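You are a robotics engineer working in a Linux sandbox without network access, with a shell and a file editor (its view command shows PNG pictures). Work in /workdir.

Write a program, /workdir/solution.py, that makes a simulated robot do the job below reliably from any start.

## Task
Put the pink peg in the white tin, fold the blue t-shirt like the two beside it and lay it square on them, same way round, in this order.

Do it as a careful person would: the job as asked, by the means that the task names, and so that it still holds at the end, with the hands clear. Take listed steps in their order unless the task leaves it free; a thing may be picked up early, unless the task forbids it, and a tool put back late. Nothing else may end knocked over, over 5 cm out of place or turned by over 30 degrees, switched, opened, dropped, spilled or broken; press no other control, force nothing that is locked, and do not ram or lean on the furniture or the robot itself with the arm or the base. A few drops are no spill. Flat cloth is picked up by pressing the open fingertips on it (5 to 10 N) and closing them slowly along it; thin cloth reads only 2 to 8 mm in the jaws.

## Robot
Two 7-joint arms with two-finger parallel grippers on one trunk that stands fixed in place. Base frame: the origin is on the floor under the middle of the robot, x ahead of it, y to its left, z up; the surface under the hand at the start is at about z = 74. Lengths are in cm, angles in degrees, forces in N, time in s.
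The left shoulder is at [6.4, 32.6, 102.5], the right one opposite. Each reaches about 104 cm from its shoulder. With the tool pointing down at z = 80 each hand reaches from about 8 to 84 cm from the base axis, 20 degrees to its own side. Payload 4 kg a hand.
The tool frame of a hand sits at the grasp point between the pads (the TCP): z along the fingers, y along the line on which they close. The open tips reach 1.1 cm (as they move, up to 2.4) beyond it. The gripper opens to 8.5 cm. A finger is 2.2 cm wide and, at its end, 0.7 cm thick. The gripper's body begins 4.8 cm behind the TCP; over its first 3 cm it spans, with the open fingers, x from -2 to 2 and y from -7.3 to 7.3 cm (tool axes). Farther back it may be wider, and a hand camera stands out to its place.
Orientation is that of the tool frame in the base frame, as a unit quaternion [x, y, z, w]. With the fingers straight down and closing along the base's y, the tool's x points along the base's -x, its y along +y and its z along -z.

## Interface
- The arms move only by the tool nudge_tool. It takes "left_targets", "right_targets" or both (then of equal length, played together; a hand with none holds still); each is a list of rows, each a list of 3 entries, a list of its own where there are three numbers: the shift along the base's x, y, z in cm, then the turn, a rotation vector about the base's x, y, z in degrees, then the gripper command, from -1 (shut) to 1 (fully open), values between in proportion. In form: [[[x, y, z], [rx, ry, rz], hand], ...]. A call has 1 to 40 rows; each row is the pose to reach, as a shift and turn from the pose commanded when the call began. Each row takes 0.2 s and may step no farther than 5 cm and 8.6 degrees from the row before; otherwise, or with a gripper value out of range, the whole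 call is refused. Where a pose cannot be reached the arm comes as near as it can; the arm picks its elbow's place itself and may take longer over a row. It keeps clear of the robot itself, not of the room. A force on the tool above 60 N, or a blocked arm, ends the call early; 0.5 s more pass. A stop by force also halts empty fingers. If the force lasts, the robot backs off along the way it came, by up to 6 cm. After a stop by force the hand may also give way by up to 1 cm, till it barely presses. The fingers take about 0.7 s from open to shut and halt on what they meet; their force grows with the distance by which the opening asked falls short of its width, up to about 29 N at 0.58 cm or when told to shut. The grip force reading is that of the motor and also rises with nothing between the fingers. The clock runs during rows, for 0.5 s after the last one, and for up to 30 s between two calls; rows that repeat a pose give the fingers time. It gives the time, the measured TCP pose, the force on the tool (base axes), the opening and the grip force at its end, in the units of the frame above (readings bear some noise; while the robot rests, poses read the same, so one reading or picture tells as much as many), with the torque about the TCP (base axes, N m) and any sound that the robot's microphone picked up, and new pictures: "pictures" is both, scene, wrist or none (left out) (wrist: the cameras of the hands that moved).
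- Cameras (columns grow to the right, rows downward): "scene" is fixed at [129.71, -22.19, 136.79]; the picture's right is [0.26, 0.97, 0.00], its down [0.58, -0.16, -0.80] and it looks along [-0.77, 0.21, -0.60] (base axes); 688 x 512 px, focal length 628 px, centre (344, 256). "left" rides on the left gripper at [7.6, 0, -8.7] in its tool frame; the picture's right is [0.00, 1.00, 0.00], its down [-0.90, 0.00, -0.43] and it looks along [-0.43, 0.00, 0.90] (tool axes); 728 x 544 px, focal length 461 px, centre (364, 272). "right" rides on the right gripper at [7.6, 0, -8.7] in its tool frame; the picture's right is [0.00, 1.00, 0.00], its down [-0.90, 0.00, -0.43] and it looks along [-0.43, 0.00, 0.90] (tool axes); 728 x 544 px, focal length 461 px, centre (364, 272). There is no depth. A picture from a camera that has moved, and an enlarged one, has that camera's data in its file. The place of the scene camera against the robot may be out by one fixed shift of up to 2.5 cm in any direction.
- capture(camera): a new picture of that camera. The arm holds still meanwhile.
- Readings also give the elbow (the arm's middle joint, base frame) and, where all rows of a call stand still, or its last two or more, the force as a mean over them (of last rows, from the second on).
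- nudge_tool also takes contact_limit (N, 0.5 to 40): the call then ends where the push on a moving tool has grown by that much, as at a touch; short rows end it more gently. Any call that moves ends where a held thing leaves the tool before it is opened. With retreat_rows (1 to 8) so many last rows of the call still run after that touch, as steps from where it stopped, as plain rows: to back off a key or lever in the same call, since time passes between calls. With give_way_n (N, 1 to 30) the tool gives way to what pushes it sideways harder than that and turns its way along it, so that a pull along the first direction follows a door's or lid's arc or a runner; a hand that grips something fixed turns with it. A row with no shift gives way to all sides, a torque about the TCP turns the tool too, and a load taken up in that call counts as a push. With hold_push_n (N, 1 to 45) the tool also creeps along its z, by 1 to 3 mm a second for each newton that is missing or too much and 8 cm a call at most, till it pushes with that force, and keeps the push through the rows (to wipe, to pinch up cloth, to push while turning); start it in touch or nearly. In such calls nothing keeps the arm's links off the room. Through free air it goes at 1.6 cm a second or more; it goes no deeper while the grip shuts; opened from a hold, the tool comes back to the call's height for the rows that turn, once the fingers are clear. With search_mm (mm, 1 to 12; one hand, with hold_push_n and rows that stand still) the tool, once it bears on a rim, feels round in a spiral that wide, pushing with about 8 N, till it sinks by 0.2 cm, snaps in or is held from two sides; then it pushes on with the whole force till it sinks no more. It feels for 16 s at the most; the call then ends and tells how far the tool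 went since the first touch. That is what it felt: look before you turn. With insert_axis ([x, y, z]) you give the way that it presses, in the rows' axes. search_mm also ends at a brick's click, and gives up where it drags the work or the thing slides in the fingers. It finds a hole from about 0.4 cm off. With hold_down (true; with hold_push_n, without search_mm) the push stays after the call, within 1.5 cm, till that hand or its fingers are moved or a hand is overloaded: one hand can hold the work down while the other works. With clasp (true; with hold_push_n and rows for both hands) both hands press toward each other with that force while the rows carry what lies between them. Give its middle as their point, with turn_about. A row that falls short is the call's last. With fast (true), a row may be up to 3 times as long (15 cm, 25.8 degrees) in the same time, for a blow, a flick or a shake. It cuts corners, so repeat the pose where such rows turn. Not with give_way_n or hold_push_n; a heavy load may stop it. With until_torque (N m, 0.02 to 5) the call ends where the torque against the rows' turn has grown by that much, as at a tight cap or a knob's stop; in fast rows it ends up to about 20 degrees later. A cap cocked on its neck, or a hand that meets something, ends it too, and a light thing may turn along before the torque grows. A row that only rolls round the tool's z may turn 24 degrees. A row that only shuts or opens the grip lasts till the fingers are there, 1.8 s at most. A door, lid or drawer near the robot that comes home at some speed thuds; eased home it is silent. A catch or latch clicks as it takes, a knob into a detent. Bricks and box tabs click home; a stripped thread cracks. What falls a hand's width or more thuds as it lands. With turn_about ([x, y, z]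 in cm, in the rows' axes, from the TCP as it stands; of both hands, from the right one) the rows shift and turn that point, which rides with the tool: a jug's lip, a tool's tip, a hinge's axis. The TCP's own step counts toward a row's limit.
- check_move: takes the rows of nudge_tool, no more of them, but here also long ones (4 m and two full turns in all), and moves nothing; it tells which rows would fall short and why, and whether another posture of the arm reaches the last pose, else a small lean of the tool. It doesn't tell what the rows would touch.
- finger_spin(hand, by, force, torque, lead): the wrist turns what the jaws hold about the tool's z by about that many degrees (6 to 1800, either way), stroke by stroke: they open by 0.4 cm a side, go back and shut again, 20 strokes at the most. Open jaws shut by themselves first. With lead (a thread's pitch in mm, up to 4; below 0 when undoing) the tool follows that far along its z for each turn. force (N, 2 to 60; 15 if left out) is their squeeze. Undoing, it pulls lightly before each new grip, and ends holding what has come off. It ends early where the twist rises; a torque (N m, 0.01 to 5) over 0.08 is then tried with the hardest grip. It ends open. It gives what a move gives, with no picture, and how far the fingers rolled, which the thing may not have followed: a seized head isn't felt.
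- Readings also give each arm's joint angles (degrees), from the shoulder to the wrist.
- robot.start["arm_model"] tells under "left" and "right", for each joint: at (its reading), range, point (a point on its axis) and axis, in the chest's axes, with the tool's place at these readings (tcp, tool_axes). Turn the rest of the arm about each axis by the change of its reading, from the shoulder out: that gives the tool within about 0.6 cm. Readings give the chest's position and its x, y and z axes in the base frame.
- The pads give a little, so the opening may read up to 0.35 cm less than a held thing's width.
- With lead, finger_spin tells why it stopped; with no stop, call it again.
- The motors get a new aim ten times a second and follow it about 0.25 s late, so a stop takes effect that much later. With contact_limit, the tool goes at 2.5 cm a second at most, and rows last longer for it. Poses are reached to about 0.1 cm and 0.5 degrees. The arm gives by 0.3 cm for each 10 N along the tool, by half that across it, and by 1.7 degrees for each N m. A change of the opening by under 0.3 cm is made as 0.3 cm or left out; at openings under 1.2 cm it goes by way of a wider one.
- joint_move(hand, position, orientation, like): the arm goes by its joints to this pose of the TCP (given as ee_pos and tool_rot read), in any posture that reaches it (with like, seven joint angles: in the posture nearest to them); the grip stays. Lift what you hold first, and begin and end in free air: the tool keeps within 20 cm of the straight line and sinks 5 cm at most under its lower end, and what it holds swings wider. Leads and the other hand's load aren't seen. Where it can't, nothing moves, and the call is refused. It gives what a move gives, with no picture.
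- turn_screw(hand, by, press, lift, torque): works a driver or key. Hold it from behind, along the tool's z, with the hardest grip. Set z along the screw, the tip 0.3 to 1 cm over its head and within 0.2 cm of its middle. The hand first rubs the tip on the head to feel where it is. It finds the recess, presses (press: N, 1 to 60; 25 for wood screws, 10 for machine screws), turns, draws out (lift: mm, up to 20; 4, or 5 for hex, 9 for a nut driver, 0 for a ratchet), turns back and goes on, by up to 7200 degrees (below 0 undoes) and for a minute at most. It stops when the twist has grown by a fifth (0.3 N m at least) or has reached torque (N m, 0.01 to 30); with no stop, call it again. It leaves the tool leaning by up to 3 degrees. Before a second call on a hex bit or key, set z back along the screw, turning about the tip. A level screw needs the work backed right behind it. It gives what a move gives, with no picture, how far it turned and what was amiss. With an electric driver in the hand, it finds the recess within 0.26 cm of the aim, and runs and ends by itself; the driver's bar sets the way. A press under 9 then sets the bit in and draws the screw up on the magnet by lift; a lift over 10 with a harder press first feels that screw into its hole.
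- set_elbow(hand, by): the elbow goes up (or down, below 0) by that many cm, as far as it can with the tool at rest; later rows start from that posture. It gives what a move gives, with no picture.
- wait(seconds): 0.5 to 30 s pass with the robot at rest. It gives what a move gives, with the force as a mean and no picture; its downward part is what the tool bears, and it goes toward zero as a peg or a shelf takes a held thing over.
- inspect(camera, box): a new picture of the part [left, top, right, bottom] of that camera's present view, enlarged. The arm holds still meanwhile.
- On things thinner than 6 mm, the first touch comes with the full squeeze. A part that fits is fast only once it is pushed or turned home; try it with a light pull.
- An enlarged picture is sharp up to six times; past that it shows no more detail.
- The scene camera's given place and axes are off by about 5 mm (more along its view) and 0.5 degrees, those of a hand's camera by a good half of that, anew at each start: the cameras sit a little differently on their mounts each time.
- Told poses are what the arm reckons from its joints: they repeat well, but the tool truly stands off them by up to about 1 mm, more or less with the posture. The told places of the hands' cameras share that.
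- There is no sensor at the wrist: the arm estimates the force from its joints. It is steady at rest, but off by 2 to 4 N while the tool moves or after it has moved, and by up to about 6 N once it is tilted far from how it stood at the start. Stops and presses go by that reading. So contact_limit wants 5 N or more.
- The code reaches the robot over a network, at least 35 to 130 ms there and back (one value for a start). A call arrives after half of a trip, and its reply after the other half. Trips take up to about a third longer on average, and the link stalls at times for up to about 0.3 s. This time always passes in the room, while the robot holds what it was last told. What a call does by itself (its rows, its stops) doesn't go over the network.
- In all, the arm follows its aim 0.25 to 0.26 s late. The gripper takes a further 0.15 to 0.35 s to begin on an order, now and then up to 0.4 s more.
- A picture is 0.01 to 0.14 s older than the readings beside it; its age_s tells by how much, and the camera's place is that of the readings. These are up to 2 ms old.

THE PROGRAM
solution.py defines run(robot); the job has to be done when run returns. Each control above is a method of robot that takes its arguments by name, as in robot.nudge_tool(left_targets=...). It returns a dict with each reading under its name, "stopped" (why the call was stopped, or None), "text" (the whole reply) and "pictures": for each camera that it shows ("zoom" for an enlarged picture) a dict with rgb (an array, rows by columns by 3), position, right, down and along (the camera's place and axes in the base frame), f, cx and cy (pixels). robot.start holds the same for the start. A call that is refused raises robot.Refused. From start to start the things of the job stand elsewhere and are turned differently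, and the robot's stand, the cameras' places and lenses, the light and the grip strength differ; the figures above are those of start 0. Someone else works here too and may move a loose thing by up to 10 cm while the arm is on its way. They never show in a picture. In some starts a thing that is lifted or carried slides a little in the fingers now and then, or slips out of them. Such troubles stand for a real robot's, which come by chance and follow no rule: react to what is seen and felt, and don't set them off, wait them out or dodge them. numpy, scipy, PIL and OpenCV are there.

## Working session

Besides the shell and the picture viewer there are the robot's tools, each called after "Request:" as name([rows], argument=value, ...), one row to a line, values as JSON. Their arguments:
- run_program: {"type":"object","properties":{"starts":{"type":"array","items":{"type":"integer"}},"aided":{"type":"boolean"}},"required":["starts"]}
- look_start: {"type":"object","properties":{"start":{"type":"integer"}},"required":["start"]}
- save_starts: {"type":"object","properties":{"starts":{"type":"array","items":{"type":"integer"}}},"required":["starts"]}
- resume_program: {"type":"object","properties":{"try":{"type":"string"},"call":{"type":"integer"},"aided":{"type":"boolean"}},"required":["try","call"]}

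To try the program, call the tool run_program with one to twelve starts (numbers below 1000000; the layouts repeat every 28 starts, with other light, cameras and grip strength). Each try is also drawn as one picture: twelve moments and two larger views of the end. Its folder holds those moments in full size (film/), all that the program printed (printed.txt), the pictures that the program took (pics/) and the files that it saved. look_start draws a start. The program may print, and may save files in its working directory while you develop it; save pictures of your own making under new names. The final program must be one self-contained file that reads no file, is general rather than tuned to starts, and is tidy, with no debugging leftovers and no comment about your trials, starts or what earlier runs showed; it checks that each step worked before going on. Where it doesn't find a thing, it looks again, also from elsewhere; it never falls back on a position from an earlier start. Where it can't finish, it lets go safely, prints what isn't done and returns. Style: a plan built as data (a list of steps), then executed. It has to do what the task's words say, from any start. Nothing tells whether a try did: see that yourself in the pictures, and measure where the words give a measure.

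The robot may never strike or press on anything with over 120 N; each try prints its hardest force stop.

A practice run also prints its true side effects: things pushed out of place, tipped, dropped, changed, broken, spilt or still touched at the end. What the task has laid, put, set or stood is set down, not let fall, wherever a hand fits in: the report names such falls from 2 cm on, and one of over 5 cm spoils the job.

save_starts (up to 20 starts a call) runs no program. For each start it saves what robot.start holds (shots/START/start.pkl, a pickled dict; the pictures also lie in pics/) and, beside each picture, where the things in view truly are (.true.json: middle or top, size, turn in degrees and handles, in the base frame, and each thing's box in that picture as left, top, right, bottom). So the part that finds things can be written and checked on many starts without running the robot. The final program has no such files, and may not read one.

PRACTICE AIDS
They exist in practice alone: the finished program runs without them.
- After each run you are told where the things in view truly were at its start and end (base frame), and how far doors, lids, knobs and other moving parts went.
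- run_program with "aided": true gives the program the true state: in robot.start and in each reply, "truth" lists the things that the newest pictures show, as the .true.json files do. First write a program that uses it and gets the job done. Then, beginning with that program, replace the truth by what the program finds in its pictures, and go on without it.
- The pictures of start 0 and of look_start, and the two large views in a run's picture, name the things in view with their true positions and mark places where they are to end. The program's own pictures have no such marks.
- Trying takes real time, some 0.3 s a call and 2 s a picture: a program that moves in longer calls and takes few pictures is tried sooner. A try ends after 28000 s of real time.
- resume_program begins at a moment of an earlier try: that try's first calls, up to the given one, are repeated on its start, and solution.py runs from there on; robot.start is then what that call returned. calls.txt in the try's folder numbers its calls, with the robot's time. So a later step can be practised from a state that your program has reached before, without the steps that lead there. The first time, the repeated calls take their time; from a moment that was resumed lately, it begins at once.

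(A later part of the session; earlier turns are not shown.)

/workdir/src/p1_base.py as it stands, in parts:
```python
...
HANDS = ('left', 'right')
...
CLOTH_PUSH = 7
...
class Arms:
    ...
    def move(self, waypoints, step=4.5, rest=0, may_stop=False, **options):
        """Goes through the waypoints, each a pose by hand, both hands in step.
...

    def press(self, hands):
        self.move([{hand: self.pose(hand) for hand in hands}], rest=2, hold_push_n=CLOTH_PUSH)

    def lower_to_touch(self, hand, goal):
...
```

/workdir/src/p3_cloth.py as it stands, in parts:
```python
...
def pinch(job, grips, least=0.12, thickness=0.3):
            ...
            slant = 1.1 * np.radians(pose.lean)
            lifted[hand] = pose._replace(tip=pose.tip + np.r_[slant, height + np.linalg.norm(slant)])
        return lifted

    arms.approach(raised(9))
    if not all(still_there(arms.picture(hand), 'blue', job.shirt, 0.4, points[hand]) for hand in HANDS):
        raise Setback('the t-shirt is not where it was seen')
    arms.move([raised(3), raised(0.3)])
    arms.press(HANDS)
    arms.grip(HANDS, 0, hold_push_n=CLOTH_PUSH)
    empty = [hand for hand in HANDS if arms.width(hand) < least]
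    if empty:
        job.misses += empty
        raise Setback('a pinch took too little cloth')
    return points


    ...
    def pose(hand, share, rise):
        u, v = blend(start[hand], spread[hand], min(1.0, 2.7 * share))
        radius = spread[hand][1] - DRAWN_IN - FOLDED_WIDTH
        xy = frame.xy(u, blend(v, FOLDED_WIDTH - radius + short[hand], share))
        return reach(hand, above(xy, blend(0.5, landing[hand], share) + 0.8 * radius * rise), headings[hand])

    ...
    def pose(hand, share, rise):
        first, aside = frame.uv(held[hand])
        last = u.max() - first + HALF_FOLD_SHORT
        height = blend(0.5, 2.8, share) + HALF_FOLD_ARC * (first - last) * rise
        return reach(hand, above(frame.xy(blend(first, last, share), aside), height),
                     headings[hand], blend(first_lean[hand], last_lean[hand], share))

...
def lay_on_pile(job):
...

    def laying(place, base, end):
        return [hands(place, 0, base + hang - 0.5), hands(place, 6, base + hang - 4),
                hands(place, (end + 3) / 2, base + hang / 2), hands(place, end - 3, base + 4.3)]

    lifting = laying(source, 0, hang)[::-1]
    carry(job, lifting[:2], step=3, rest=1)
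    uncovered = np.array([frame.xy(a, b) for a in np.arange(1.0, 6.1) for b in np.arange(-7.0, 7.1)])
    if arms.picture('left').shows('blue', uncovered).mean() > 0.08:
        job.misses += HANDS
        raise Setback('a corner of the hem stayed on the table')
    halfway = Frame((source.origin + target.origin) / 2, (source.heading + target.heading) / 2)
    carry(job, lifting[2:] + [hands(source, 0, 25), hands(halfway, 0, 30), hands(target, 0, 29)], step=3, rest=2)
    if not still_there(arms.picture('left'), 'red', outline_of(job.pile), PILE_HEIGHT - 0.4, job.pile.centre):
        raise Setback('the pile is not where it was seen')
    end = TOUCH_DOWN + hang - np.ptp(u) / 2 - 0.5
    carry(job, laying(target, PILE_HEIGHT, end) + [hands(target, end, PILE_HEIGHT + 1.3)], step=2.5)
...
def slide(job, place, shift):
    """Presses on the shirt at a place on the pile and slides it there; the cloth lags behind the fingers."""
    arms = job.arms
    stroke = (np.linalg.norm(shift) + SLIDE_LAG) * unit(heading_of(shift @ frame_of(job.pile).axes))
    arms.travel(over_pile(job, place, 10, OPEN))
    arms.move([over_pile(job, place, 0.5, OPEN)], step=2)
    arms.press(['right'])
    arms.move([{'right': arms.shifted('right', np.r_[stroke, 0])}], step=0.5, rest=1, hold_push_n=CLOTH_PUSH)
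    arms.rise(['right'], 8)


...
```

```bash
cd /workdir && cat src/p4_plan.py; cat dev/build.sh; cat dev/var.py; cat dev/hooks.py; cat dev/logs.py
```

```text
# ---------------------------------------------------------------- the plan

Step = namedtuple('Step', 'goal act check tries')

PLAN = [
    Step('find the tin and the peg', survey, lambda job: job.peg is not None, 2),
    Step('bring the peg within reach of the right hand', pass_peg, peg_passed, 5),
    Step('put the pink peg in the white tin', put_peg_in_tin, peg_in_tin, 6),
    Step('spread the t-shirt and fold its first side', spread_and_fold_first_side, first_side_folded, 5),
    Step('fold the second side', fold_second_side, second_side_folded, 4),
    Step('fold the t-shirt in half', fold_in_half, folded_in_half, 4),
    Step('lay the t-shirt on the pile', lay_on_pile, lies_on_pile, 4),
    Step('square it up with the pile', square_up, lies_square, 2),
]


def attempt(job, action):
    """Runs an action or a check; after a setback, lets go safely and returns False."""
    try:
        return action(job)
    except (Setback, job.arms.robot.Refused) as setback:
        print(f'Setback: {setback}')
        job.arms.let_go()
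        return False


def carry_out(job, step):
    job.misses = []
    for _ in range(step.tries):
        attempt(job, step.act)
        if attempt(job, step.check):
            return True
    return False


def run(robot):
    job = Job(robot)
    for number, step in enumerate(PLAN):
        if not carry_out(job, step):
            print('Not done: ' + '; '.join(left.goal for left in PLAN[number:]))
            return
    print('Done: the peg is in the tin and the folded t-shirt lies on the pile.')
cd /workdir && cat src/p1_base.py src/p2_peg.py src/p3_cloth.py src/p4_plan.py dev/logs.py dev/hooks.py dev/var.py > solution.py && python -c "
import ast,sys; ast.parse(open('solution.py').read())
import importlib.util as u; s=u.spec_from_file_location('S','solution.py'); m=u.module_from_spec(s); s.loader.exec_module(m); print('ok')"
A_=dict(HALF_FOLD_ARC=.3,HALF_FOLD_SHORT=-.4); B_=dict(HALF_FOLD_ARC=.34,HALF_FOLD_SHORT=.2)
VAR={109:A_,111:A_,134:A_,114:A_,122:A_,133:A_,115:B_,142:B_,178:B_,162:B_,112:B_,113:B_}


# ================================================================ dev hooks
import os, pickle, traceback
def log(*a):
    with open('log.txt','a') as f: print(*a,file=f)
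def startno(): return int(os.getcwd().split('start')[-1].split('_')[0])
TRUTH={}; TAG=['']
class Spy:
    def __init__(s,r): s.r=r; s.start=r.start; s.Refused=r.Refused; s.n=0; s.note(r.start); s.L=r.start
    def note(s,d):
        for t in d.get('truth',[]): TRUTH[t['name']]=t
    def rep(s,k,L):
        s.n+=1; s.note(L); s.L=L
        log(f"{s.n} {k} t={L['t']:.1f}",*[f"|{h[0]} {np.round(L[h+'_ee_pos'],1).tolist()} Fz={L[h+'_contact_force'][2]} w={L[h+'_gripper_width']} j={np.round(L[h+'_joint angles']).astype(int).tolist()}".replace(', ',',') for h in HANDS],'STOP '+L['stopped'] if L['stopped'] else '', 'SHORT '+' '.join(x for x in L['text'].split('\n') if 'short' in x or 'reach' in x)[:200] if 'short' in L['text'] or 'reach' in L['text'] else '')
        return L
    def nudge_tool(s,**k): return s.rep('mv',s.r.nudge_tool(**k))
    def joint_move(s,**k): return s.rep('jm',s.r.joint_move(**k))
    def wait(s,**k): return s.rep('wait',s.r.wait(**k))
    def capture(s,camera):
        d=s.r.capture(camera=camera); s.n+=1; s.note(d); P=d['pictures'][camera]; P['w']=s.L[camera+'_gripper_width']
        name=f'{s.n:03d}_{TAG[0]}_{camera}.pkl'; pickle.dump(P,open(name,'wb')); log(s.n,'shot',name)
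        t=TRUTH.get('blue t-shirt')
        if t and TAG[0][:1]=='k': log('   truth',{k:v for k,v in t.items() if k not in('box','name')}); pickle.dump(TRUTH,open('truth.pkl','wb'))
        return d
def traced(f):
    def g(*a,**k):
        r=f(*a,**k); log('   ',f.__name__,np.round(np.r_[r.centre,r[1:]],2).tolist() if isinstance(r,Box) else (np.round(r,2).tolist() if isinstance(r,np.ndarray) and r.size<5 else type(r).__name__)); return r
    return g
for _n in('find_peg','find_tin','find_pile','find_free_spot'): globals()[_n]=traced(globals()[_n])
def dump(job,tag):
    a=job.arms; fr=job.frame and (job.frame.origin,job.frame.heading)
    pickle.dump(dict(call=a.robot.n,job={k:(tuple(v) if isinstance(v,Box) else v) for k,v in job.__dict__.items() if k not in('arms','view','frame')},frame=fr,off=a.camera_offset,op=a.opening,hd=a.heading),open(f'state_{tag}.pkl','wb')); log('STATE',tag,'call',a.robot.n)
def load(robot,path):
    d=pickle.load(open(path,'rb')); job=Job(Spy(robot)); a=job.arms; a.robot.n=d['call']
    for k,v in d['job'].items(): setattr(job,k,Box(*v) if k in('peg','tin','pile') and v is not None else v)
    job.frame=d['frame'] and Frame(*d['frame']); a.camera_offset,a.opening,a.heading=d['off'],d['op'],d['hd']
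    return job
def tagged(f,tag):
    def g(job):
        TAG[0]=tag; log('==',tag,f.__name__)
        try: r=f(job)
        except Exception as e: log('SETBACK',repr(e)); raise
        if r is False: log('CHECK FAILED',tag)
        if tag[0] in 'qk' and r: dump(job,tag)
        return r
    return g
PLAN=[s._replace(act=tagged(s.act,f'p{i}' if i<3 else f'c{i-2}'),check=tagged(s.check,f'q{i}' if i<3 else f'k{i-2}')) for i,s in enumerate(PLAN)]
_run=run
def run(robot):
    v=VAR.get(startno(),{}); globals().update(v); log('VAR',v)
    _run(Spy(robot))
def _after(name,fn):
    f=globals()[name]
    def g(job,*a,**k):
        r=f(job,*a,**k)
        try: fn(job,r,*a)
        except Exception as e: log('logerr',name,repr(e))
        return r
    g.__name__=name; globals()[name]=g
def _m1(job,r):
    fr=job.frame; hem,sl=(fr.uv(c.point) for c in frame_on_fold(job)); job.frame=fr; u,v=fr.uv(job.shirt)
    log('M1 hem',hem.round(1),'tip',sl.round(1),'top',round(u.max(),1),'line',round(fr.heading,1))
def _m2(job,r):
    fr=job.frame; w=frame_on_middle(job); job.frame=fr; u,v=fr.uv(job.shirt)
    log('M2 width',w.round(1),'head',round(fr.heading,1),'v',round(v.min(),1),round(v.max(),1),'u',round(u.min(),1),round(u.max(),1))
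def _m4(job,r,frame,w):
    log('M4 bites',*[round(g.opening,1) for g in r.values()]); log('M4 held',[frame.uv(g.xy).round(1).tolist() for g in r.values()])
def _m5(job,r):
    u,v=frame_of(job.pile).uv(job.shirt)
    log('M5 edges',(np.array([-u.min(),u.max(),-v.min(),v.max()])-np.repeat([job.pile.length,job.pile.width],2)/2).round(1))
_after('first_side_folded',_m1); _after('second_side_folded',_m2); _after('folded_in_half',_m2); _after('corner_grips',_m4); _after('shirt_on_pile',_m5)
_after('slide',lambda job,r,p,s: log('M5 slide',np.round(p,1),s.round(1)))
PLAN=[s._replace(act=globals().get(s.act.__name__,s.act),check=globals().get(s.check.__name__,s.check)) for s in PLAN]
K={}
```

```bash
cd /workdir && cp -r src src_033 && python - <<'E'
import re
p='src/p1_base.py'; s=open(p).read()
s=s.replace("""    def press(self, hands):
        self.move([{hand: self.pose(hand) for hand in hands}], rest=2, hold_push_n=CLOTH_PUSH)
""","""    def press(self, hands, rest):
        \"\"\"Creeps down, for the time of `rest` rows, till the fingertips push on what lies under them.\"\"\"
        self.move([{hand: self.pose(hand) for hand in hands}], rest=rest, hold_push_n=CLOTH_PUSH)
""")
open(p,'w').write(s)
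p='src/p3_cloth.py'; s=open(p).read()
s=s.replace("arms.press(HANDS)","arms.press(HANDS, rest=10)").replace("arms.press(['right'])","arms.press(['right'], rest=2)")
s=s.replace(".mean() > 0.08:",".mean() > 0.2:")
open(p,'w').write(s)
E
echo 'VAR={}' > dev/var.py && sh dev/build.sh && diff -r src src_033; cat dev/pz.py; cat dev/sm.py
```

```text
ok
diff -r src/p1_base.py src_033/p1_base.py
449,451c449,450
<     def press(self, hands, rest):
<         """Creeps down, for the time of `rest` rows, till the fingertips push on what lies under them."""
<         self.move([{hand: self.pose(hand) for hand in hands}], rest=rest, hold_push_n=CLOTH_PUSH)
---
>     def press(self, hands):
>         self.move([{hand: self.pose(hand) for hand in hands}], rest=2, hold_push_n=CLOTH_PUSH)
diff -r src/p3_cloth.py src_033/p3_cloth.py
26c26
<     arms.press(HANDS, rest=10)
---
>     arms.press(HANDS)
265c265
<     if arms.picture('left').shows('blue', uncovered).mean() > 0.2:
---
>     if arms.picture('left').shows('blue', uncovered).mean() > 0.08:
296c296
<     arms.press(['right'], rest=2)
---
>     arms.press(['right'])
import sys,glob,re,numpy as np
st=sys.argv[1]
for R in sorted(sum([glob.glob(f'/workdir/runs/{r}*') for r in sys.argv[2:]],[])):
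    L=open(R+'/log.txt').read(); L=L[L.find('== '+st):].split('\n'); rows=[]
    for l in L:
        m=re.findall(r'\[[-\d.]+,[-\d.]+,([\d.]+)\] Fz=([-\d.]+) w=([\d.]+)',l)
        if len(m)==2: rows.append((float(re.search(r't=([\d.]+)',l).group(1)),np.array(m,float)))
    i=next(i for i in range(1,len(rows)) if rows[i][1][:,2].max()<1.5 and rows[i-1][1][:,2].min()>1.5)
    print(R.split('/')[-1].replace('_start',' ').ljust(8),' | '.join(f"open {rows[i-1][1][h,2]:.1f} z "+' '.join(f'{rows[k][1][h,0]:.1f}({rows[k][1][h,1]:.0f})' for k in(i-2,i-1,i))+f' w {rows[i][1][h,2]:.2f}' for h in(0,1)),f'dt {rows[i][0]-rows[i-1][0]:.1f}')
import sys,glob,re,pickle,os,numpy as np
# compact summary of a run's logs
for R in sorted(glob.glob(f'/workdir/runs/{sys.argv[1]}_start*'),key=lambda r:int(r.split('start')[1])):
    if sys.argv[2:] and R.split('start')[1] not in sys.argv[2:]: continue
    L=open(R+'/log.txt').read().split('\n'); print('#',R.split('start')[1],L[0][4:].replace("'","").replace(': ','=')); st=''; pw=(9,9); out=''
    for l in L:
        if l.startswith('=='):
            st=l[3:5]
            if st[0]=='c' and out: print('  ',out); out=''
        w=[float(x) for x in re.findall(r' w=([\d.]+)',l)]
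        if len(w)==2:
            if max(w)<1.5 and min(pw)>1.5 and st[0]=='c': out+=f'{st} {w} '
            pw=w
        if 'truth' in l and 'top_z' in l: out+='z'+re.search(r"top_z': ([\d.]+)",l).group(1)+' '
        if l.startswith('M'): out+=re.sub(r' +',' ',l[3:])+' '
        if 'SETBACK' in l or 'FAILED' in l: print('   !!',st,l[:150])
        if 'STOP' in l or 'SHORT' in l: print('   !',l.split()[0],st,l[max(l.find('STOP'),l.find('SHORT')):].replace('out of reach, approached as far as the arm can','')[:120])
    print('  ',out)
    if os.path.exists(R+'/truth.pkl'):
        T=pickle.load(open(R+'/truth.pkl','rb')); b=T['blue t-shirt']; r=T['folded red t-shirt']
        a=np.radians(r['yaw']+90); A=np.array([[np.cos(a),np.sin(a)],[np.sin(a),-np.cos(a)]]); f=lambda p:(A@(np.array(p[:2])-r['centre'][:2])).round(1).tolist()
        print('   TRUE','centre',f(b['centre']),'neck',f(b['neck']),'corners',[f(c) for c in b['corners']],'zc',b['centre'][2])
```

Request:
run_program(starts=[115,105,86,94,98,200,201,202,203,204,205,206], aided=true)

```text
start 115: the program ran to its end; ended at 262 s after 129 calls; force stops 0; side effects: none; picture: runs/034_start115/film.png
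truly, at the start (base frame, cm): pink peg middle [52.5, 28.1, 74.7], turned -41.0 degrees; pelota tin top [77.2, -29.5, 74.4], turned -90.0 degrees; blue t-shirt middle [68.5, 10.0, 75.0], its own corners (two of the hem, then the upper outer ends) [[60.7, 22.5, 74.2], [51.7, 1.7, 74.2], [75.9, -12.2, 74.3], [67.7, 28.1, 74.1]], the middle of its top edge [84.9, 12.7, 74.2], 58% lying open; folded red t-shirt middle [55.1, -28.2, 77.1], turned -91.0 degrees; folded yellow t-shirt middle [56.1, -28.0, 75.0], turned -94.0 degrees; white tin middle [77.2, -29.5, 75.5], turned -90.0 degrees
truly, at the end (base frame, cm): pink peg middle [77.1, -29.6, 75.1], turned 88.0 degrees; pelota tin top [77.2, -29.5, 74.4], turned -90.0 degrees; blue t-shirt middle [53.7, -28.2, 79.4], its own corners (two of the hem, then the upper outer ends) [[61.8, -25.4, 78.8], [61.1, -31.6, 78.8], [53.4, -23.0, 80.8], [54.2, -29.8, 78.7]], the middle of its top edge [64.0, -27.9, 78.4], 26% lying open; folded red t-shirt middle [55.1, -28.2, 77.1], turned -91.0 degrees; folded yellow t-shirt middle [56.1, -28.0, 75.0], turned -94.0 degrees
Done: the peg is in the tin and the folded t-shirt lies on the pile.

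start 105: the program ran to its end; ended at 262 s after 127 calls; force stops 0; side effects: none; picture: runs/034_start105/film.png
truly, at the start (base frame, cm): pink peg middle [56.2, 29.8, 74.7], turned -163.0 degrees; pelota tin top [77.2, -34.5, 74.4], turned -90.0 degrees; blue t-shirt middle [64.1, 1.5, 75.0], its own corners (two of the hem, then the upper outer ends) [[56.5, 14.1, 74.2], [47.2, -6.5, 74.2], [71.2, -20.8, 74.3], [63.5, 19.7, 74.1]], the middle of its top edge [80.6, 4.0, 74.2], 58% lying open; folded red t-shirt middle [55.3, -35.6, 77.1], turned -85.0 degrees; folded yellow t-shirt middle [56.5, -34.8, 75.0], turned -88.0 degrees; wing nut middle [48.5, 46.3, 75.2], turned -90.0 degrees; wing nut middle [54.0, 46.3, 75.2], turned -90.0 degrees; buffer middle [42.9, 46.7, 74.6], turned -90.0 degrees; wing nut middle [59.5, 46.3, 75.2], turned -90.0 degrees; buffer middle [37.7, 46.7, 74.6], turned -90.0 degrees; buffer middle [32.5, 46.7, 74.6], turned -90.0 degrees; white tin middle [77.2, -34.5, 75.5], turned -90.0 degrees
truly, at the end (base frame, cm): pink peg middle [76.9, -34.3, 75.1], turned -92.0 degrees; pelota tin top [77.2, -34.5, 74.4], turned -90.0 degrees; blue t-shirt middle [54.4, -35.8, 79.4], its own corners (two of the hem, then the upper outer ends) [[64.6, -31.1, 78.9], [62.3, -35.9, 78.9], [55.3, -31.1, 80.4], [54.2, -35.3, 78.7]], the middle of its top edge [63.5, -34.3, 78.8], 24% lying open; wing nut middle [48.5, 46.3, 75.2], turned -90.0 degrees; wing nut middle [54.0, 46.3, 75.2], turned -90.0 degrees; buffer middle [42.9, 46.7, 74.6], turned -90.0 degrees; buffer middle [37.7, 46.7, 74.6], turned -90.0 degrees; wing nut middle [59.5, 46.3, 75.2], turned -90.0 degrees; buffer middle [32.5, 46.7, 74.6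], turned -90.0 degrees; bearing ring middle [37.5, 59.0, 75.0], turned -90.0 degrees; drum head middle [57.5, 60.0, 75.1], turned -90.0 degrees; folded red t-shirt middle [55.3, -35.6, 77.1], turned -85.0 degrees; folded yellow t-shirt middle [56.5, -34.8, 75.0], turned -88.0 degrees
Done: the peg is in the tin and the folded t-shirt lies on the pile.

start 86: the program ran to its end; ended at 265 s after 129 calls; force stops 0; side effects: none; picture: runs/034_start86/film.png
truly, at the start (base frame, cm): pink peg middle [65.0, 33.4, 74.7], turned -32.0 degrees; pelota tin top [77.2, -29.5, 74.4], turned -90.0 degrees; blue t-shirt middle [68.9, 7.6, 75.0], its own corners (two of the hem, then the upper outer ends) [[61.0, 20.1, 74.2], [52.1, -0.8, 74.2], [76.5, -14.5, 74.3], [67.9, 25.8, 74.1]], the middle of its top edge [85.3, 10.4, 74.2], 58% lying open; folded red t-shirt middle [55.6, -27.5, 77.1], turned -86.0 degrees; folded yellow t-shirt middle [56.8, -26.8, 75.0], turned -88.0 degrees; white tin middle [77.2, -29.5, 75.5], turned -90.0 degrees; wing nut middle [48.5, 51.3, 75.2], turned -90.0 degrees; wing nut middle [54.0, 51.3, 75.2], turned -90.0 degrees; wing nut middle [59.5, 51.3, 75.2], turned -90.0 degrees; buffer middle [42.9, 51.7, 74.6], turned -90.0 degrees
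truly, at the end (base frame, cm): pink peg middle [76.9, -29.4, 75.1], turned 90.0 degrees; pelota tin top [77.2, -29.5, 74.4], turned -90.0 degrees; blue t-shirt middle [54.7, -26.7, 79.3], its own corners (two of the hem, then the upper outer ends) [[63.8, -23.6, 79.1], [63.0, -26.9, 78.8], [55.1, -21.4, 79.9], [55.0, -24.6, 78.8]], the middle of its top edge [65.0, -26.3, 78.3], 26% lying open; wing nut middle [48.5, 51.3, 75.2], turned -90.0 degrees; wing nut middle [54.0, 51.3, 75.2], turned -90.0 degrees; buffer middle [42.9, 51.7, 74.6], turned -90.0 degrees; buffer middle [37.7, 51.7, 74.6], turned -90.0 degrees; wing nut middle [59.5, 51.3, 75.2], turned -90.0 degrees; buffer middle [32.5, 51.7, 74.6], turned -90.0 degrees; folded red t-shirt middle [55.6, -27.5, 77.1], turned -86.0 degrees; folded yellow t-shirt middle [56.8, -26.8, 75.0], turned -88.0 degrees
Done: the peg is in the tin and the folded t-shirt lies on the pile.

start 94: the program ran to its end; ended at 268 s after 127 calls; force stops 0; side effects: none; picture: runs/034_start94/film.png
truly, at the start (base frame, cm): pink peg middle [49.7, 26.2, 74.7], turned 93.0 degrees; pelota tin top [77.2, -29.5, 74.4], turned -90.0 degrees; blue t-shirt middle [59.8, 6.2, 75.0], its own corners (two of the hem, then the upper outer ends) [[51.5, 18.4, 74.2], [43.3, -2.7, 74.2], [68.1, -15.7, 74.3], [58.3, 24.3, 74.1]], the middle of its top edge [76.1, 9.5, 74.2], 58% lying open; folded red t-shirt middle [56.0, -31.0, 77.1], turned -77.0 degrees; folded yellow t-shirt middle [57.0, -29.7, 75.0], turned -80.0 degrees; white tin middle [77.2, -29.5, 75.5], turned -90.0 degrees; wing nut middle [48.5, 51.3, 75.2], turned -90.0 degrees; wing nut middle [54.0, 51.3, 75.2], turned -90.0 degrees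; buffer middle [42.9, 51.7, 74.6], turned -90.0 degrees; buffer middle [37.7, 51.7, 74.6], turned -90.0 degrees; wing nut middle [59.5, 51.3, 75.2], turned -90.0 degrees; buffer middle [32.5, 51.7, 74.6], turned -90.0 degrees
truly, at the end (base frame, cm): pink peg middle [76.7, -29.1, 75.1], turned -90.0 degrees; pelota tin top [77.2, -29.5, 74.4], turned -90.0 degrees; blue t-shirt middle [55.0, -31.1, 79.4], its own corners (two of the hem, then the upper outer ends) [[63.7, -26.6, 79.0], [62.7, -30.4, 79.2], [54.5, -25.6, 79.9], [55.3, -31.9, 78.6]], the middle of its top edge [64.8, -28.0, 78.5], 26% lying open; wing nut middle [48.5, 51.3, 75.2], turned -90.0 degrees; wing nut middle [54.0, 51.3, 75.2], turned -90.0 degrees; buffer middle [42.9, 51.7, 74.6], turned -90.0 degrees; buffer middle [37.7, 51.7, 74.6], turned -90.0 degrees; buffer middle [32.5, 51.7, 74.6], turned -90.0 degrees; bearing ring middle [37.5, 64.0, 75.0], turned -90.0 degrees; folded red t-shirt middle [56.0, -31.0, 77.1], turned -77.0 degrees; folded yellow t-shirt middle [57.0, -29.7, 75.0], turned -80.0 degrees
Done: the peg is in the tin and the folded t-shirt lies on the pile.

start 98: the program ran to its end; ended at 265 s after 127 calls; force stops 0; side effects: none; picture: runs/034_start98/film.png
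truly, at the start (base frame, cm): pink peg middle [45.7, 21.8, 74.7], turned 33.0 degrees; pelota tin top [72.2, -34.5, 74.4], turned -90.0 degrees; blue t-shirt middle [64.6, 3.8, 75.0], its own corners (two of the hem, then the upper outer ends) [[56.2, 15.9, 74.2], [48.2, -5.3, 74.2], [73.1, -18.1, 74.3], [62.9, 21.9, 74.1]], the middle of its top edge [80.9, 7.3, 74.2], 58% lying open; folded red t-shirt middle [48.9, -30.5, 77.1], turned -89.0 degrees; folded yellow t-shirt middle [49.9, -30.1, 75.0], turned -91.0 degrees; white tin middle [72.2, -34.5, 75.5], turned -90.0 degrees
truly, at the end (base frame, cm): pink peg middle [72.3, -34.8, 75.1], turned 90.0 degrees; pelota tin top [72.2, -34.5, 74.4], turned -90.0 degrees; blue t-shirt middle [48.2, -30.2, 79.4], its own corners (two of the hem, then the upper outer ends) [[56.8, -28.5, 78.9], [56.0, -31.2, 78.9], [51.1, -25.6, 80.6], [48.1, -25.6, 79.1]], the middle of its top edge [58.6, -30.1, 78.3], 25% lying open; wing nut middle [49.0, 46.3, 75.2], turned -90.0 degrees; wing nut middle [43.5, 46.3, 75.2], turned -90.0 degrees; wing nut middle [54.5, 46.3, 75.2], turned -90.0 degrees; buffer middle [37.9, 46.7, 74.6], turned -90.0 degrees; buffer middle [32.7, 46.7, 74.6], turned -90.0 degrees; buffer middle [27.5, 46.7, 74.6], turned -90.0 degrees; drum head middle [52.5, 60.0, 75.1], turned -90.0 degrees; bearing ring middle [32.5, 59.0, 75.0], turned -90.0 degrees; folded red t-shirt middle [48.9, -30.5, 77.1], turned -89.0 degrees; folded yellow t-shirt middle [49.9, -30.1, 75.0], turned -91.0 degrees
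Done: the peg is in the tin and the folded t-shirt lies on the pile.

start 200: the program ran to its end; ended at 271 s after 129 calls; force stops 0; side effects: none; picture: runs/034_start200/film.png
truly, at the start (base frame, cm): pink peg middle [53.3, 32.2, 74.7], turned -61.0 degrees; pelota tin top [77.2, -29.5, 74.4], turned -90.0 degrees; blue t-shirt middle [70.3, 8.1, 75.0], its own corners (two of the hem, then the upper outer ends) [[64.1, 21.5, 74.2], [52.7, 1.9, 74.2], [75.1, -14.8, 74.3], [71.7, 26.3, 74.1]], the middle of its top edge [87.0, 8.9, 74.2], 58% lying open; folded red t-shirt middle [54.7, -27.6, 77.1], turned -88.0 degrees; folded yellow t-shirt middle [55.7, -27.1, 75.0], turned -90.0 degrees; wing nut middle [48.5, 51.3, 75.2], turned -90.0 degrees; wing nut middle [54.0, 51.3, 75.2], turned -90.0 degrees; buffer middle [42.9, 51.7, 74.6], turned -90.0 degrees; wing nut middle [59.5, 51.3, 75.2], turned -90.0 degrees; buffer middle [37.7, 51.7, 74.6], turned -90.0 degrees
truly, at the end (base frame, cm): pink peg middle [77.1, -29.7, 75.1], turned 89.0 degrees; pelota tin top [77.2, -29.5, 74.4], turned -90.0 degrees; blue t-shirt middle [53.9, -27.6, 79.4], its own corners (two of the hem, then the upper outer ends) [[63.4, -24.2, 78.7], [62.4, -31.9, 78.8], [55.7, -21.5, 80.5], [53.7, -27.9, 78.6]], the middle of its top edge [63.8, -27.4, 78.4], 25% lying open; wing nut middle [48.5, 51.3, 75.2], turned -90.0 degrees; wing nut middle [54.0, 51.3, 75.2], turned -90.0 degrees; wing nut middle [59.5, 51.3, 75.2], turned -90.0 degrees; folded red t-shirt middle [54.7, -27.6, 77.1], turned -88.0 degrees; folded yellow t-shirt middle [55.7, -27.1, 75.0], turned -90.0 degrees
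Done: the peg is in the tin and the folded t-shirt lies on the pile.

start 201: the program ran to its end; ended at 261 s after 129 calls; force stops 0; side effects: none; picture: runs/034_start201/film.png
truly, at the start (base frame, cm): pink peg middle [58.1, 32.8, 74.7], turned 160.0 degrees; pelota tin top [77.2, -29.5, 74.4], turned -90.0 degrees; blue t-shirt middle [67.0, 12.4, 75.0], its own corners (two of the hem, then the upper outer ends) [[59.0, 24.8, 74.2], [50.4, 3.8, 74.2], [74.9, -9.7, 74.3], [65.9, 30.5, 74.1]], the middle of its top edge [83.4, 15.4, 74.2], 58% lying open; folded red t-shirt middle [56.2, -31.4, 77.1], turned -88.0 degrees; folded yellow t-shirt middle [57.2, -30.9, 75.0], turned -90.0 degrees; wing nut middle [48.5, 51.3, 75.2], turned -90.0 degrees; wing nut middle [54.0, 51.3, 75.2], turned -90.0 degrees; buffer middle [42.9, 51.7, 74.6], turned -90.0 degrees; wing nut middle [59.5, 51.3, 75.2], turned -90.0 degrees; buffer middle [37.7, 51.7, 74.6], turned -90.0 degrees; buffer middle [32.5, 51.7, 74.6], turned -90.0 degrees
truly, at the end (base frame, cm): pink peg middle [77.2, -29.2, 75.1], turned -90.0 degrees; pelota tin top [77.2, -29.5, 74.4], turned -90.0 degrees; blue t-shirt middle [55.1, -30.8, 79.5], its own corners (two of the hem, then the upper outer ends) [[63.2, -28.7, 79.0], [62.1, -33.6, 78.7], [56.3, -24.4, 80.0], [55.2, -28.0, 79.2]], the middle of its top edge [65.0, -30.4, 78.3], 24% lying open; wing nut middle [48.5, 51.3, 75.2], turned -90.0 degrees; wing nut middle [54.0, 51.3, 75.2], turned -90.0 degrees; buffer middle [42.9, 51.7, 74.6], turned -90.0 degrees; buffer middle [37.7, 51.7, 74.6], turned -90.0 degrees; wing nut middle [59.5, 51.3, 75.2], turned -90.0 degrees; buffer middle [32.5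, 51.7, 74.6], turned -90.0 degrees; bearing ring middle [37.5, 64.0, 75.0], turned -90.0 degrees; folded red t-shirt middle [56.2, -31.4, 77.1], turned -88.0 degrees; drum head middle [57.5, 65.0, 75.1], turned -90.0 degrees; folded yellow t-shirt middle [57.2, -30.9, 75.0], turned -90.0 degrees
Done: the peg is in the tin and the folded t-shirt lies on the pile.

start 202: the program ran to its end; ended at 267 s after 129 calls; force stops 0; side effects: none; picture: runs/034_start202/film.png
truly, at the start (base frame, cm): pink peg middle [61.1, 40.1, 74.7], turned -5.0 degrees; pelota tin top [77.2, -24.5, 74.4], turned -90.0 degrees; blue t-shirt middle [67.5, 13.3, 75.0], its own corners (two of the hem, then the upper outer ends) [[58.5, 24.9, 74.2], [51.7, 3.3, 74.2], [77.2, -8.0, 74.3], [64.9, 31.3, 74.1]], the middle of its top edge [83.6, 17.7, 74.2], 58% lying open; folded red t-shirt middle [55.1, -25.9, 77.1], turned -93.0 degrees; folded yellow t-shirt middle [56.1, -25.9, 75.0], turned -96.0 degrees
truly, at the end (base frame, cm): pink peg middle [77.0, -24.4, 75.1], turned 91.0 degrees; pelota tin top [77.2, -24.5, 74.4], turned -90.0 degrees; blue t-shirt middle [54.3, -25.5, 79.3], its own corners (two of the hem, then the upper outer ends) [[61.6, -25.3, 79.5], [61.5, -29.8, 78.9], [54.6, -20.2, 79.8], [56.4, -24.9, 78.9]], the middle of its top edge [64.6, -26.0, 78.3], 26% lying open; wing nut middle [48.5, 56.3, 75.2], turned -90.0 degrees; wing nut middle [54.0, 56.3, 75.2], turned -90.0 degrees; buffer middle [42.9, 56.7, 74.6], turned -90.0 degrees; buffer middle [37.7, 56.7, 74.6], turned -90.0 degrees; wing nut middle [59.5, 56.3, 75.2], turned -90.0 degrees; buffer middle [32.5, 56.7, 74.6], turned -90.0 degrees; folded red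 t-shirt middle [55.1, -25.9, 77.1], turned -93.0 degrees; folded yellow t-shirt middle [56.1, -25.9, 75.0], turned -96.0 degrees
Done: the peg is in the tin and the folded t-shirt lies on the pile.

start 203: the program ran to its end; ended at 275 s after 139 calls; force stops 0; side effects: none; picture: runs/034_start203/film.png
truly, at the start (base frame, cm): pink peg middle [51.6, 37.2, 74.7], turned 138.0 degrees; pelota tin top [72.2, -29.5, 74.4], turned -90.0 degrees; blue t-shirt middle [56.6, 11.2, 75.0], its own corners (two of the hem, then the upper outer ends) [[48.8, 23.7, 74.2], [39.8, 2.9, 74.2], [64.0, -11.0, 74.3], [55.8, 29.3, 74.1]], the middle of its top edge [73.0, 13.9, 74.2], 58% lying open; folded red t-shirt middle [50.4, -27.6, 77.1], turned -87.0 degrees; folded yellow t-shirt middle [51.4, -27.1, 75.0], turned -90.0 degrees; white tin middle [72.2, -29.5, 75.5], turned -90.0 degrees; wing nut middle [49.0, 51.3, 75.2], turned -90.0 degrees; wing nut middle [43.5, 51.3, 75.2], turned -90.0 degrees; wing nut middle [54.5, 51.3, 75.2], turned -90.0 degrees; buffer middle [37.9, 51.7, 74.6], turned -90.0 degrees; buffer middle [32.7, 51.7, 74.6], turned -90.0 degrees
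truly, at the end (base frame, cm): pink peg middle [71.9, -29.2, 75.1], turned -87.0 degrees; pelota tin top [72.2, -29.5, 74.4], turned -90.0 degrees; blue t-shirt middle [49.5, -28.3, 79.4], its own corners (two of the hem, then the upper outer ends) [[58.9, -26.8, 78.8], [57.1, -29.7, 78.7], [49.6, -24.0, 80.5], [49.4, -27.7, 79.0]], the middle of its top edge [59.6, -27.7, 79.4], 25% lying open; wing nut middle [49.0, 51.3, 75.2], turned -90.0 degrees; wing nut middle [43.5, 51.3, 75.2], turned -90.0 degrees; wing nut middle [54.5, 51.3, 75.2], turned -90.0 degrees; buffer middle [37.9, 51.7, 74.6], turned -90.0 degrees; buffer middle [32.7, 51.7, 74.6], turned -90.0 degrees; buffer middle [27.5, 51.7, 74.6], turned -90.0 degrees; drum head middle [52.5, 65.0, 75.1], turned -90.0 degrees; folded red t-shirt middle [50.4, -27.6, 77.1], turned -87.0 degrees; bearing ring middle [32.5, 64.0, 75.0], turned -90.0 degrees; folded yellow t-shirt middle [51.4, -27.1, 75.0], turned -90.0 degrees
Setback: the fingers did not close on the peg
Done: the peg is in the tin and the folded t-shirt lies on the pile.

start 204: the program ran to its end; ended at 264 s after 129 calls; force stops 0; side effects: none; picture: runs/034_start204/film.png
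truly, at the start (base frame, cm): pink peg middle [51.4, 27.6, 74.7], turned 28.0 degrees; pelota tin top [77.2, -29.5, 74.4], turned -90.0 degrees; blue t-shirt middle [66.3, 7.9, 75.0], its own corners (two of the hem, then the upper outer ends) [[59.5, 20.9, 74.2], [49.0, 0.8, 74.2], [72.1, -14.8, 74.3], [66.9, 26.0, 74.1]], the middle of its top edge [83.0, 9.4, 74.2], 58% lying open; folded red t-shirt middle [56.9, -30.0, 77.1], turned -88.0 degrees; folded yellow t-shirt middle [57.9, -29.5, 75.0], turned -90.0 degrees; wing nut middle [48.5, 51.3, 75.2], turned -90.0 degrees; wing nut middle [54.0, 51.3, 75.2], turned -90.0 degrees; buffer middle [42.9, 51.7, 74.6], turned -90.0 degrees; white tin middle [77.2, -29.5, 75.5], turned -90.0 degrees; buffer middle [37.7, 51.7, 74.6], turned -90.0 degrees; wing nut middle [59.5, 51.3, 75.2], turned -90.0 degrees
truly, at the end (base frame, cm): pink peg middle [77.3, -29.6, 75.1], turned 91.0 degrees; pelota tin top [77.2, -29.5, 74.4], turned -90.0 degrees; blue t-shirt middle [56.3, -29.5, 79.3], its own corners (two of the hem, then the upper outer ends) [[64.4, -26.4, 78.9], [63.9, -32.0, 78.7], [57.7, -25.0, 81.0], [58.2, -32.2, 78.6]], the middle of its top edge [66.1, -29.4, 78.3], 26% lying open; folded red t-shirt middle [56.9, -30.0, 77.1], turned -88.0 degrees; folded yellow t-shirt middle [57.9, -29.5, 75.0], turned -90.0 degrees
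Done: the peg is in the tin and the folded t-shirt lies on the pile.

start 205: the program ran to its end; ended at 264 s after 127 calls; force stops 0; side effects: none; picture: runs/034_start205/film.png
truly, at the start (base frame, cm): pink peg middle [44.4, 35.5, 74.7], turned 174.0 degrees; pelota tin top [72.2, -24.5, 74.4], turned -90.0 degrees; blue t-shirt middle [54.5, 13.2, 75.0], its own corners (two of the hem, then the upper outer ends) [[48.0, 26.4, 74.2], [37.0, 6.6, 74.2], [59.7, -9.6, 74.3], [55.5, 31.4, 74.1]], the middle of its top edge [71.2, 14.3, 74.2], 58% lying open; folded red t-shirt middle [52.1, -25.1, 77.1], turned -86.0 degrees; folded yellow t-shirt middle [53.3, -24.5, 75.0], turned -89.0 degrees; wing nut middle [49.0, 56.3, 75.2], turned -90.0 degrees; wing nut middle [43.5, 56.3, 75.2], turned -90.0 degrees; wing nut middle [54.5, 56.3, 75.2], turned -90.0 degrees; buffer middle [37.9, 56.7, 74.6], turned -90.0 degrees
truly, at the end (base frame, cm): pink peg middle [71.6, -24.7, 75.1], turned -91.0 degrees; pelota tin top [72.2, -24.5, 74.4], turned -90.0 degrees; blue t-shirt middle [50.7, -25.4, 79.4], its own corners (two of the hem, then the upper outer ends) [[60.0, -22.7, 79.9], [59.4, -26.4, 79.0], [51.2, -22.6, 79.7], [51.3, -21.9, 79.0]], the middle of its top edge [60.6, -25.7, 79.4], 25% lying open; folded red t-shirt middle [52.1, -25.1, 77.1], turned -86.0 degrees; folded yellow t-shirt middle [53.3, -24.5, 75.0], turned -89.0 degrees
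Done: the peg is in the tin and the folded t-shirt lies on the pile.

start 206: the program ran to its end; ended at 269 s after 127 calls; force stops 0; side effects: none; picture: runs/034_start206/film.png
truly, at the start (base frame, cm): pink peg middle [49.7, 26.2, 74.7], turned 93.0 degrees; pelota tin top [77.2, -29.5, 74.4], turned -90.0 degrees; blue t-shirt middle [59.8, 6.2, 75.0], its own corners (two of the hem, then the upper outer ends) [[51.5, 18.4, 74.2], [43.3, -2.7, 74.2], [68.1, -15.7, 74.3], [58.3, 24.3, 74.1]], the middle of its top edge [76.1, 9.5, 74.2], 58% lying open; folded red t-shirt middle [56.0, -31.0, 77.1], turned -77.0 degrees; folded yellow t-shirt middle [57.0, -29.7, 75.0], turned -80.0 degrees; wing nut middle [48.5, 51.3, 75.2], turned -90.0 degrees; wing nut middle [54.0, 51.3, 75.2], turned -90.0 degrees; white tin middle [77.2, -29.5, 75.5], turned -90.0 degrees; buffer middle [42.9, 51.7, 74.6], turned -90.0 degrees; wing nut middle [59.5, 51.3, 75.2], turned -90.0 degrees; buffer middle [37.7, 51.7, 74.6], turned -90.0 degrees; buffer middle [32.5, 51.7, 74.6], turned -90.0 degrees
truly, at the end (base frame, cm): pink peg middle [76.8, -29.3, 75.1], turned -93.0 degrees; pelota tin top [77.2, -29.5, 74.4], turned -90.0 degrees; blue t-shirt middle [55.3, -30.3, 79.3], its own corners (two of the hem, then the upper outer ends) [[64.0, -24.8, 79.0], [64.8, -30.4, 78.7], [55.4, -24.3, 80.3], [59.1, -31.8, 78.7]], the middle of its top edge [64.8, -27.0, 78.9], 26% lying open; wing nut middle [48.5, 51.3, 75.2], turned -90.0 degrees; wing nut middle [54.0, 51.3, 75.2], turned -90.0 degrees; buffer middle [42.9, 51.7, 74.6], turned -90.0 degrees; buffer middle [37.7, 51.7, 74.6], turned -90.0 degrees; wing nut middle [59.5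, 51.3, 75.2], turned -90.0 degrees; buffer middle [32.5, 51.7, 74.6], turned -90.0 degrees; bearing ring middle [37.5, 64.0, 75.0], turned -90.0 degrees; folded red t-shirt middle [56.0, -31.0, 77.1], turned -77.0 degrees; drum head middle [57.5, 65.0, 75.1], turned -90.0 degrees; folded yellow t-shirt middle [57.0, -29.7, 75.0], turned -80.0 degrees
Done: the peg is in the tin and the folded t-shirt lies on the pile.
```

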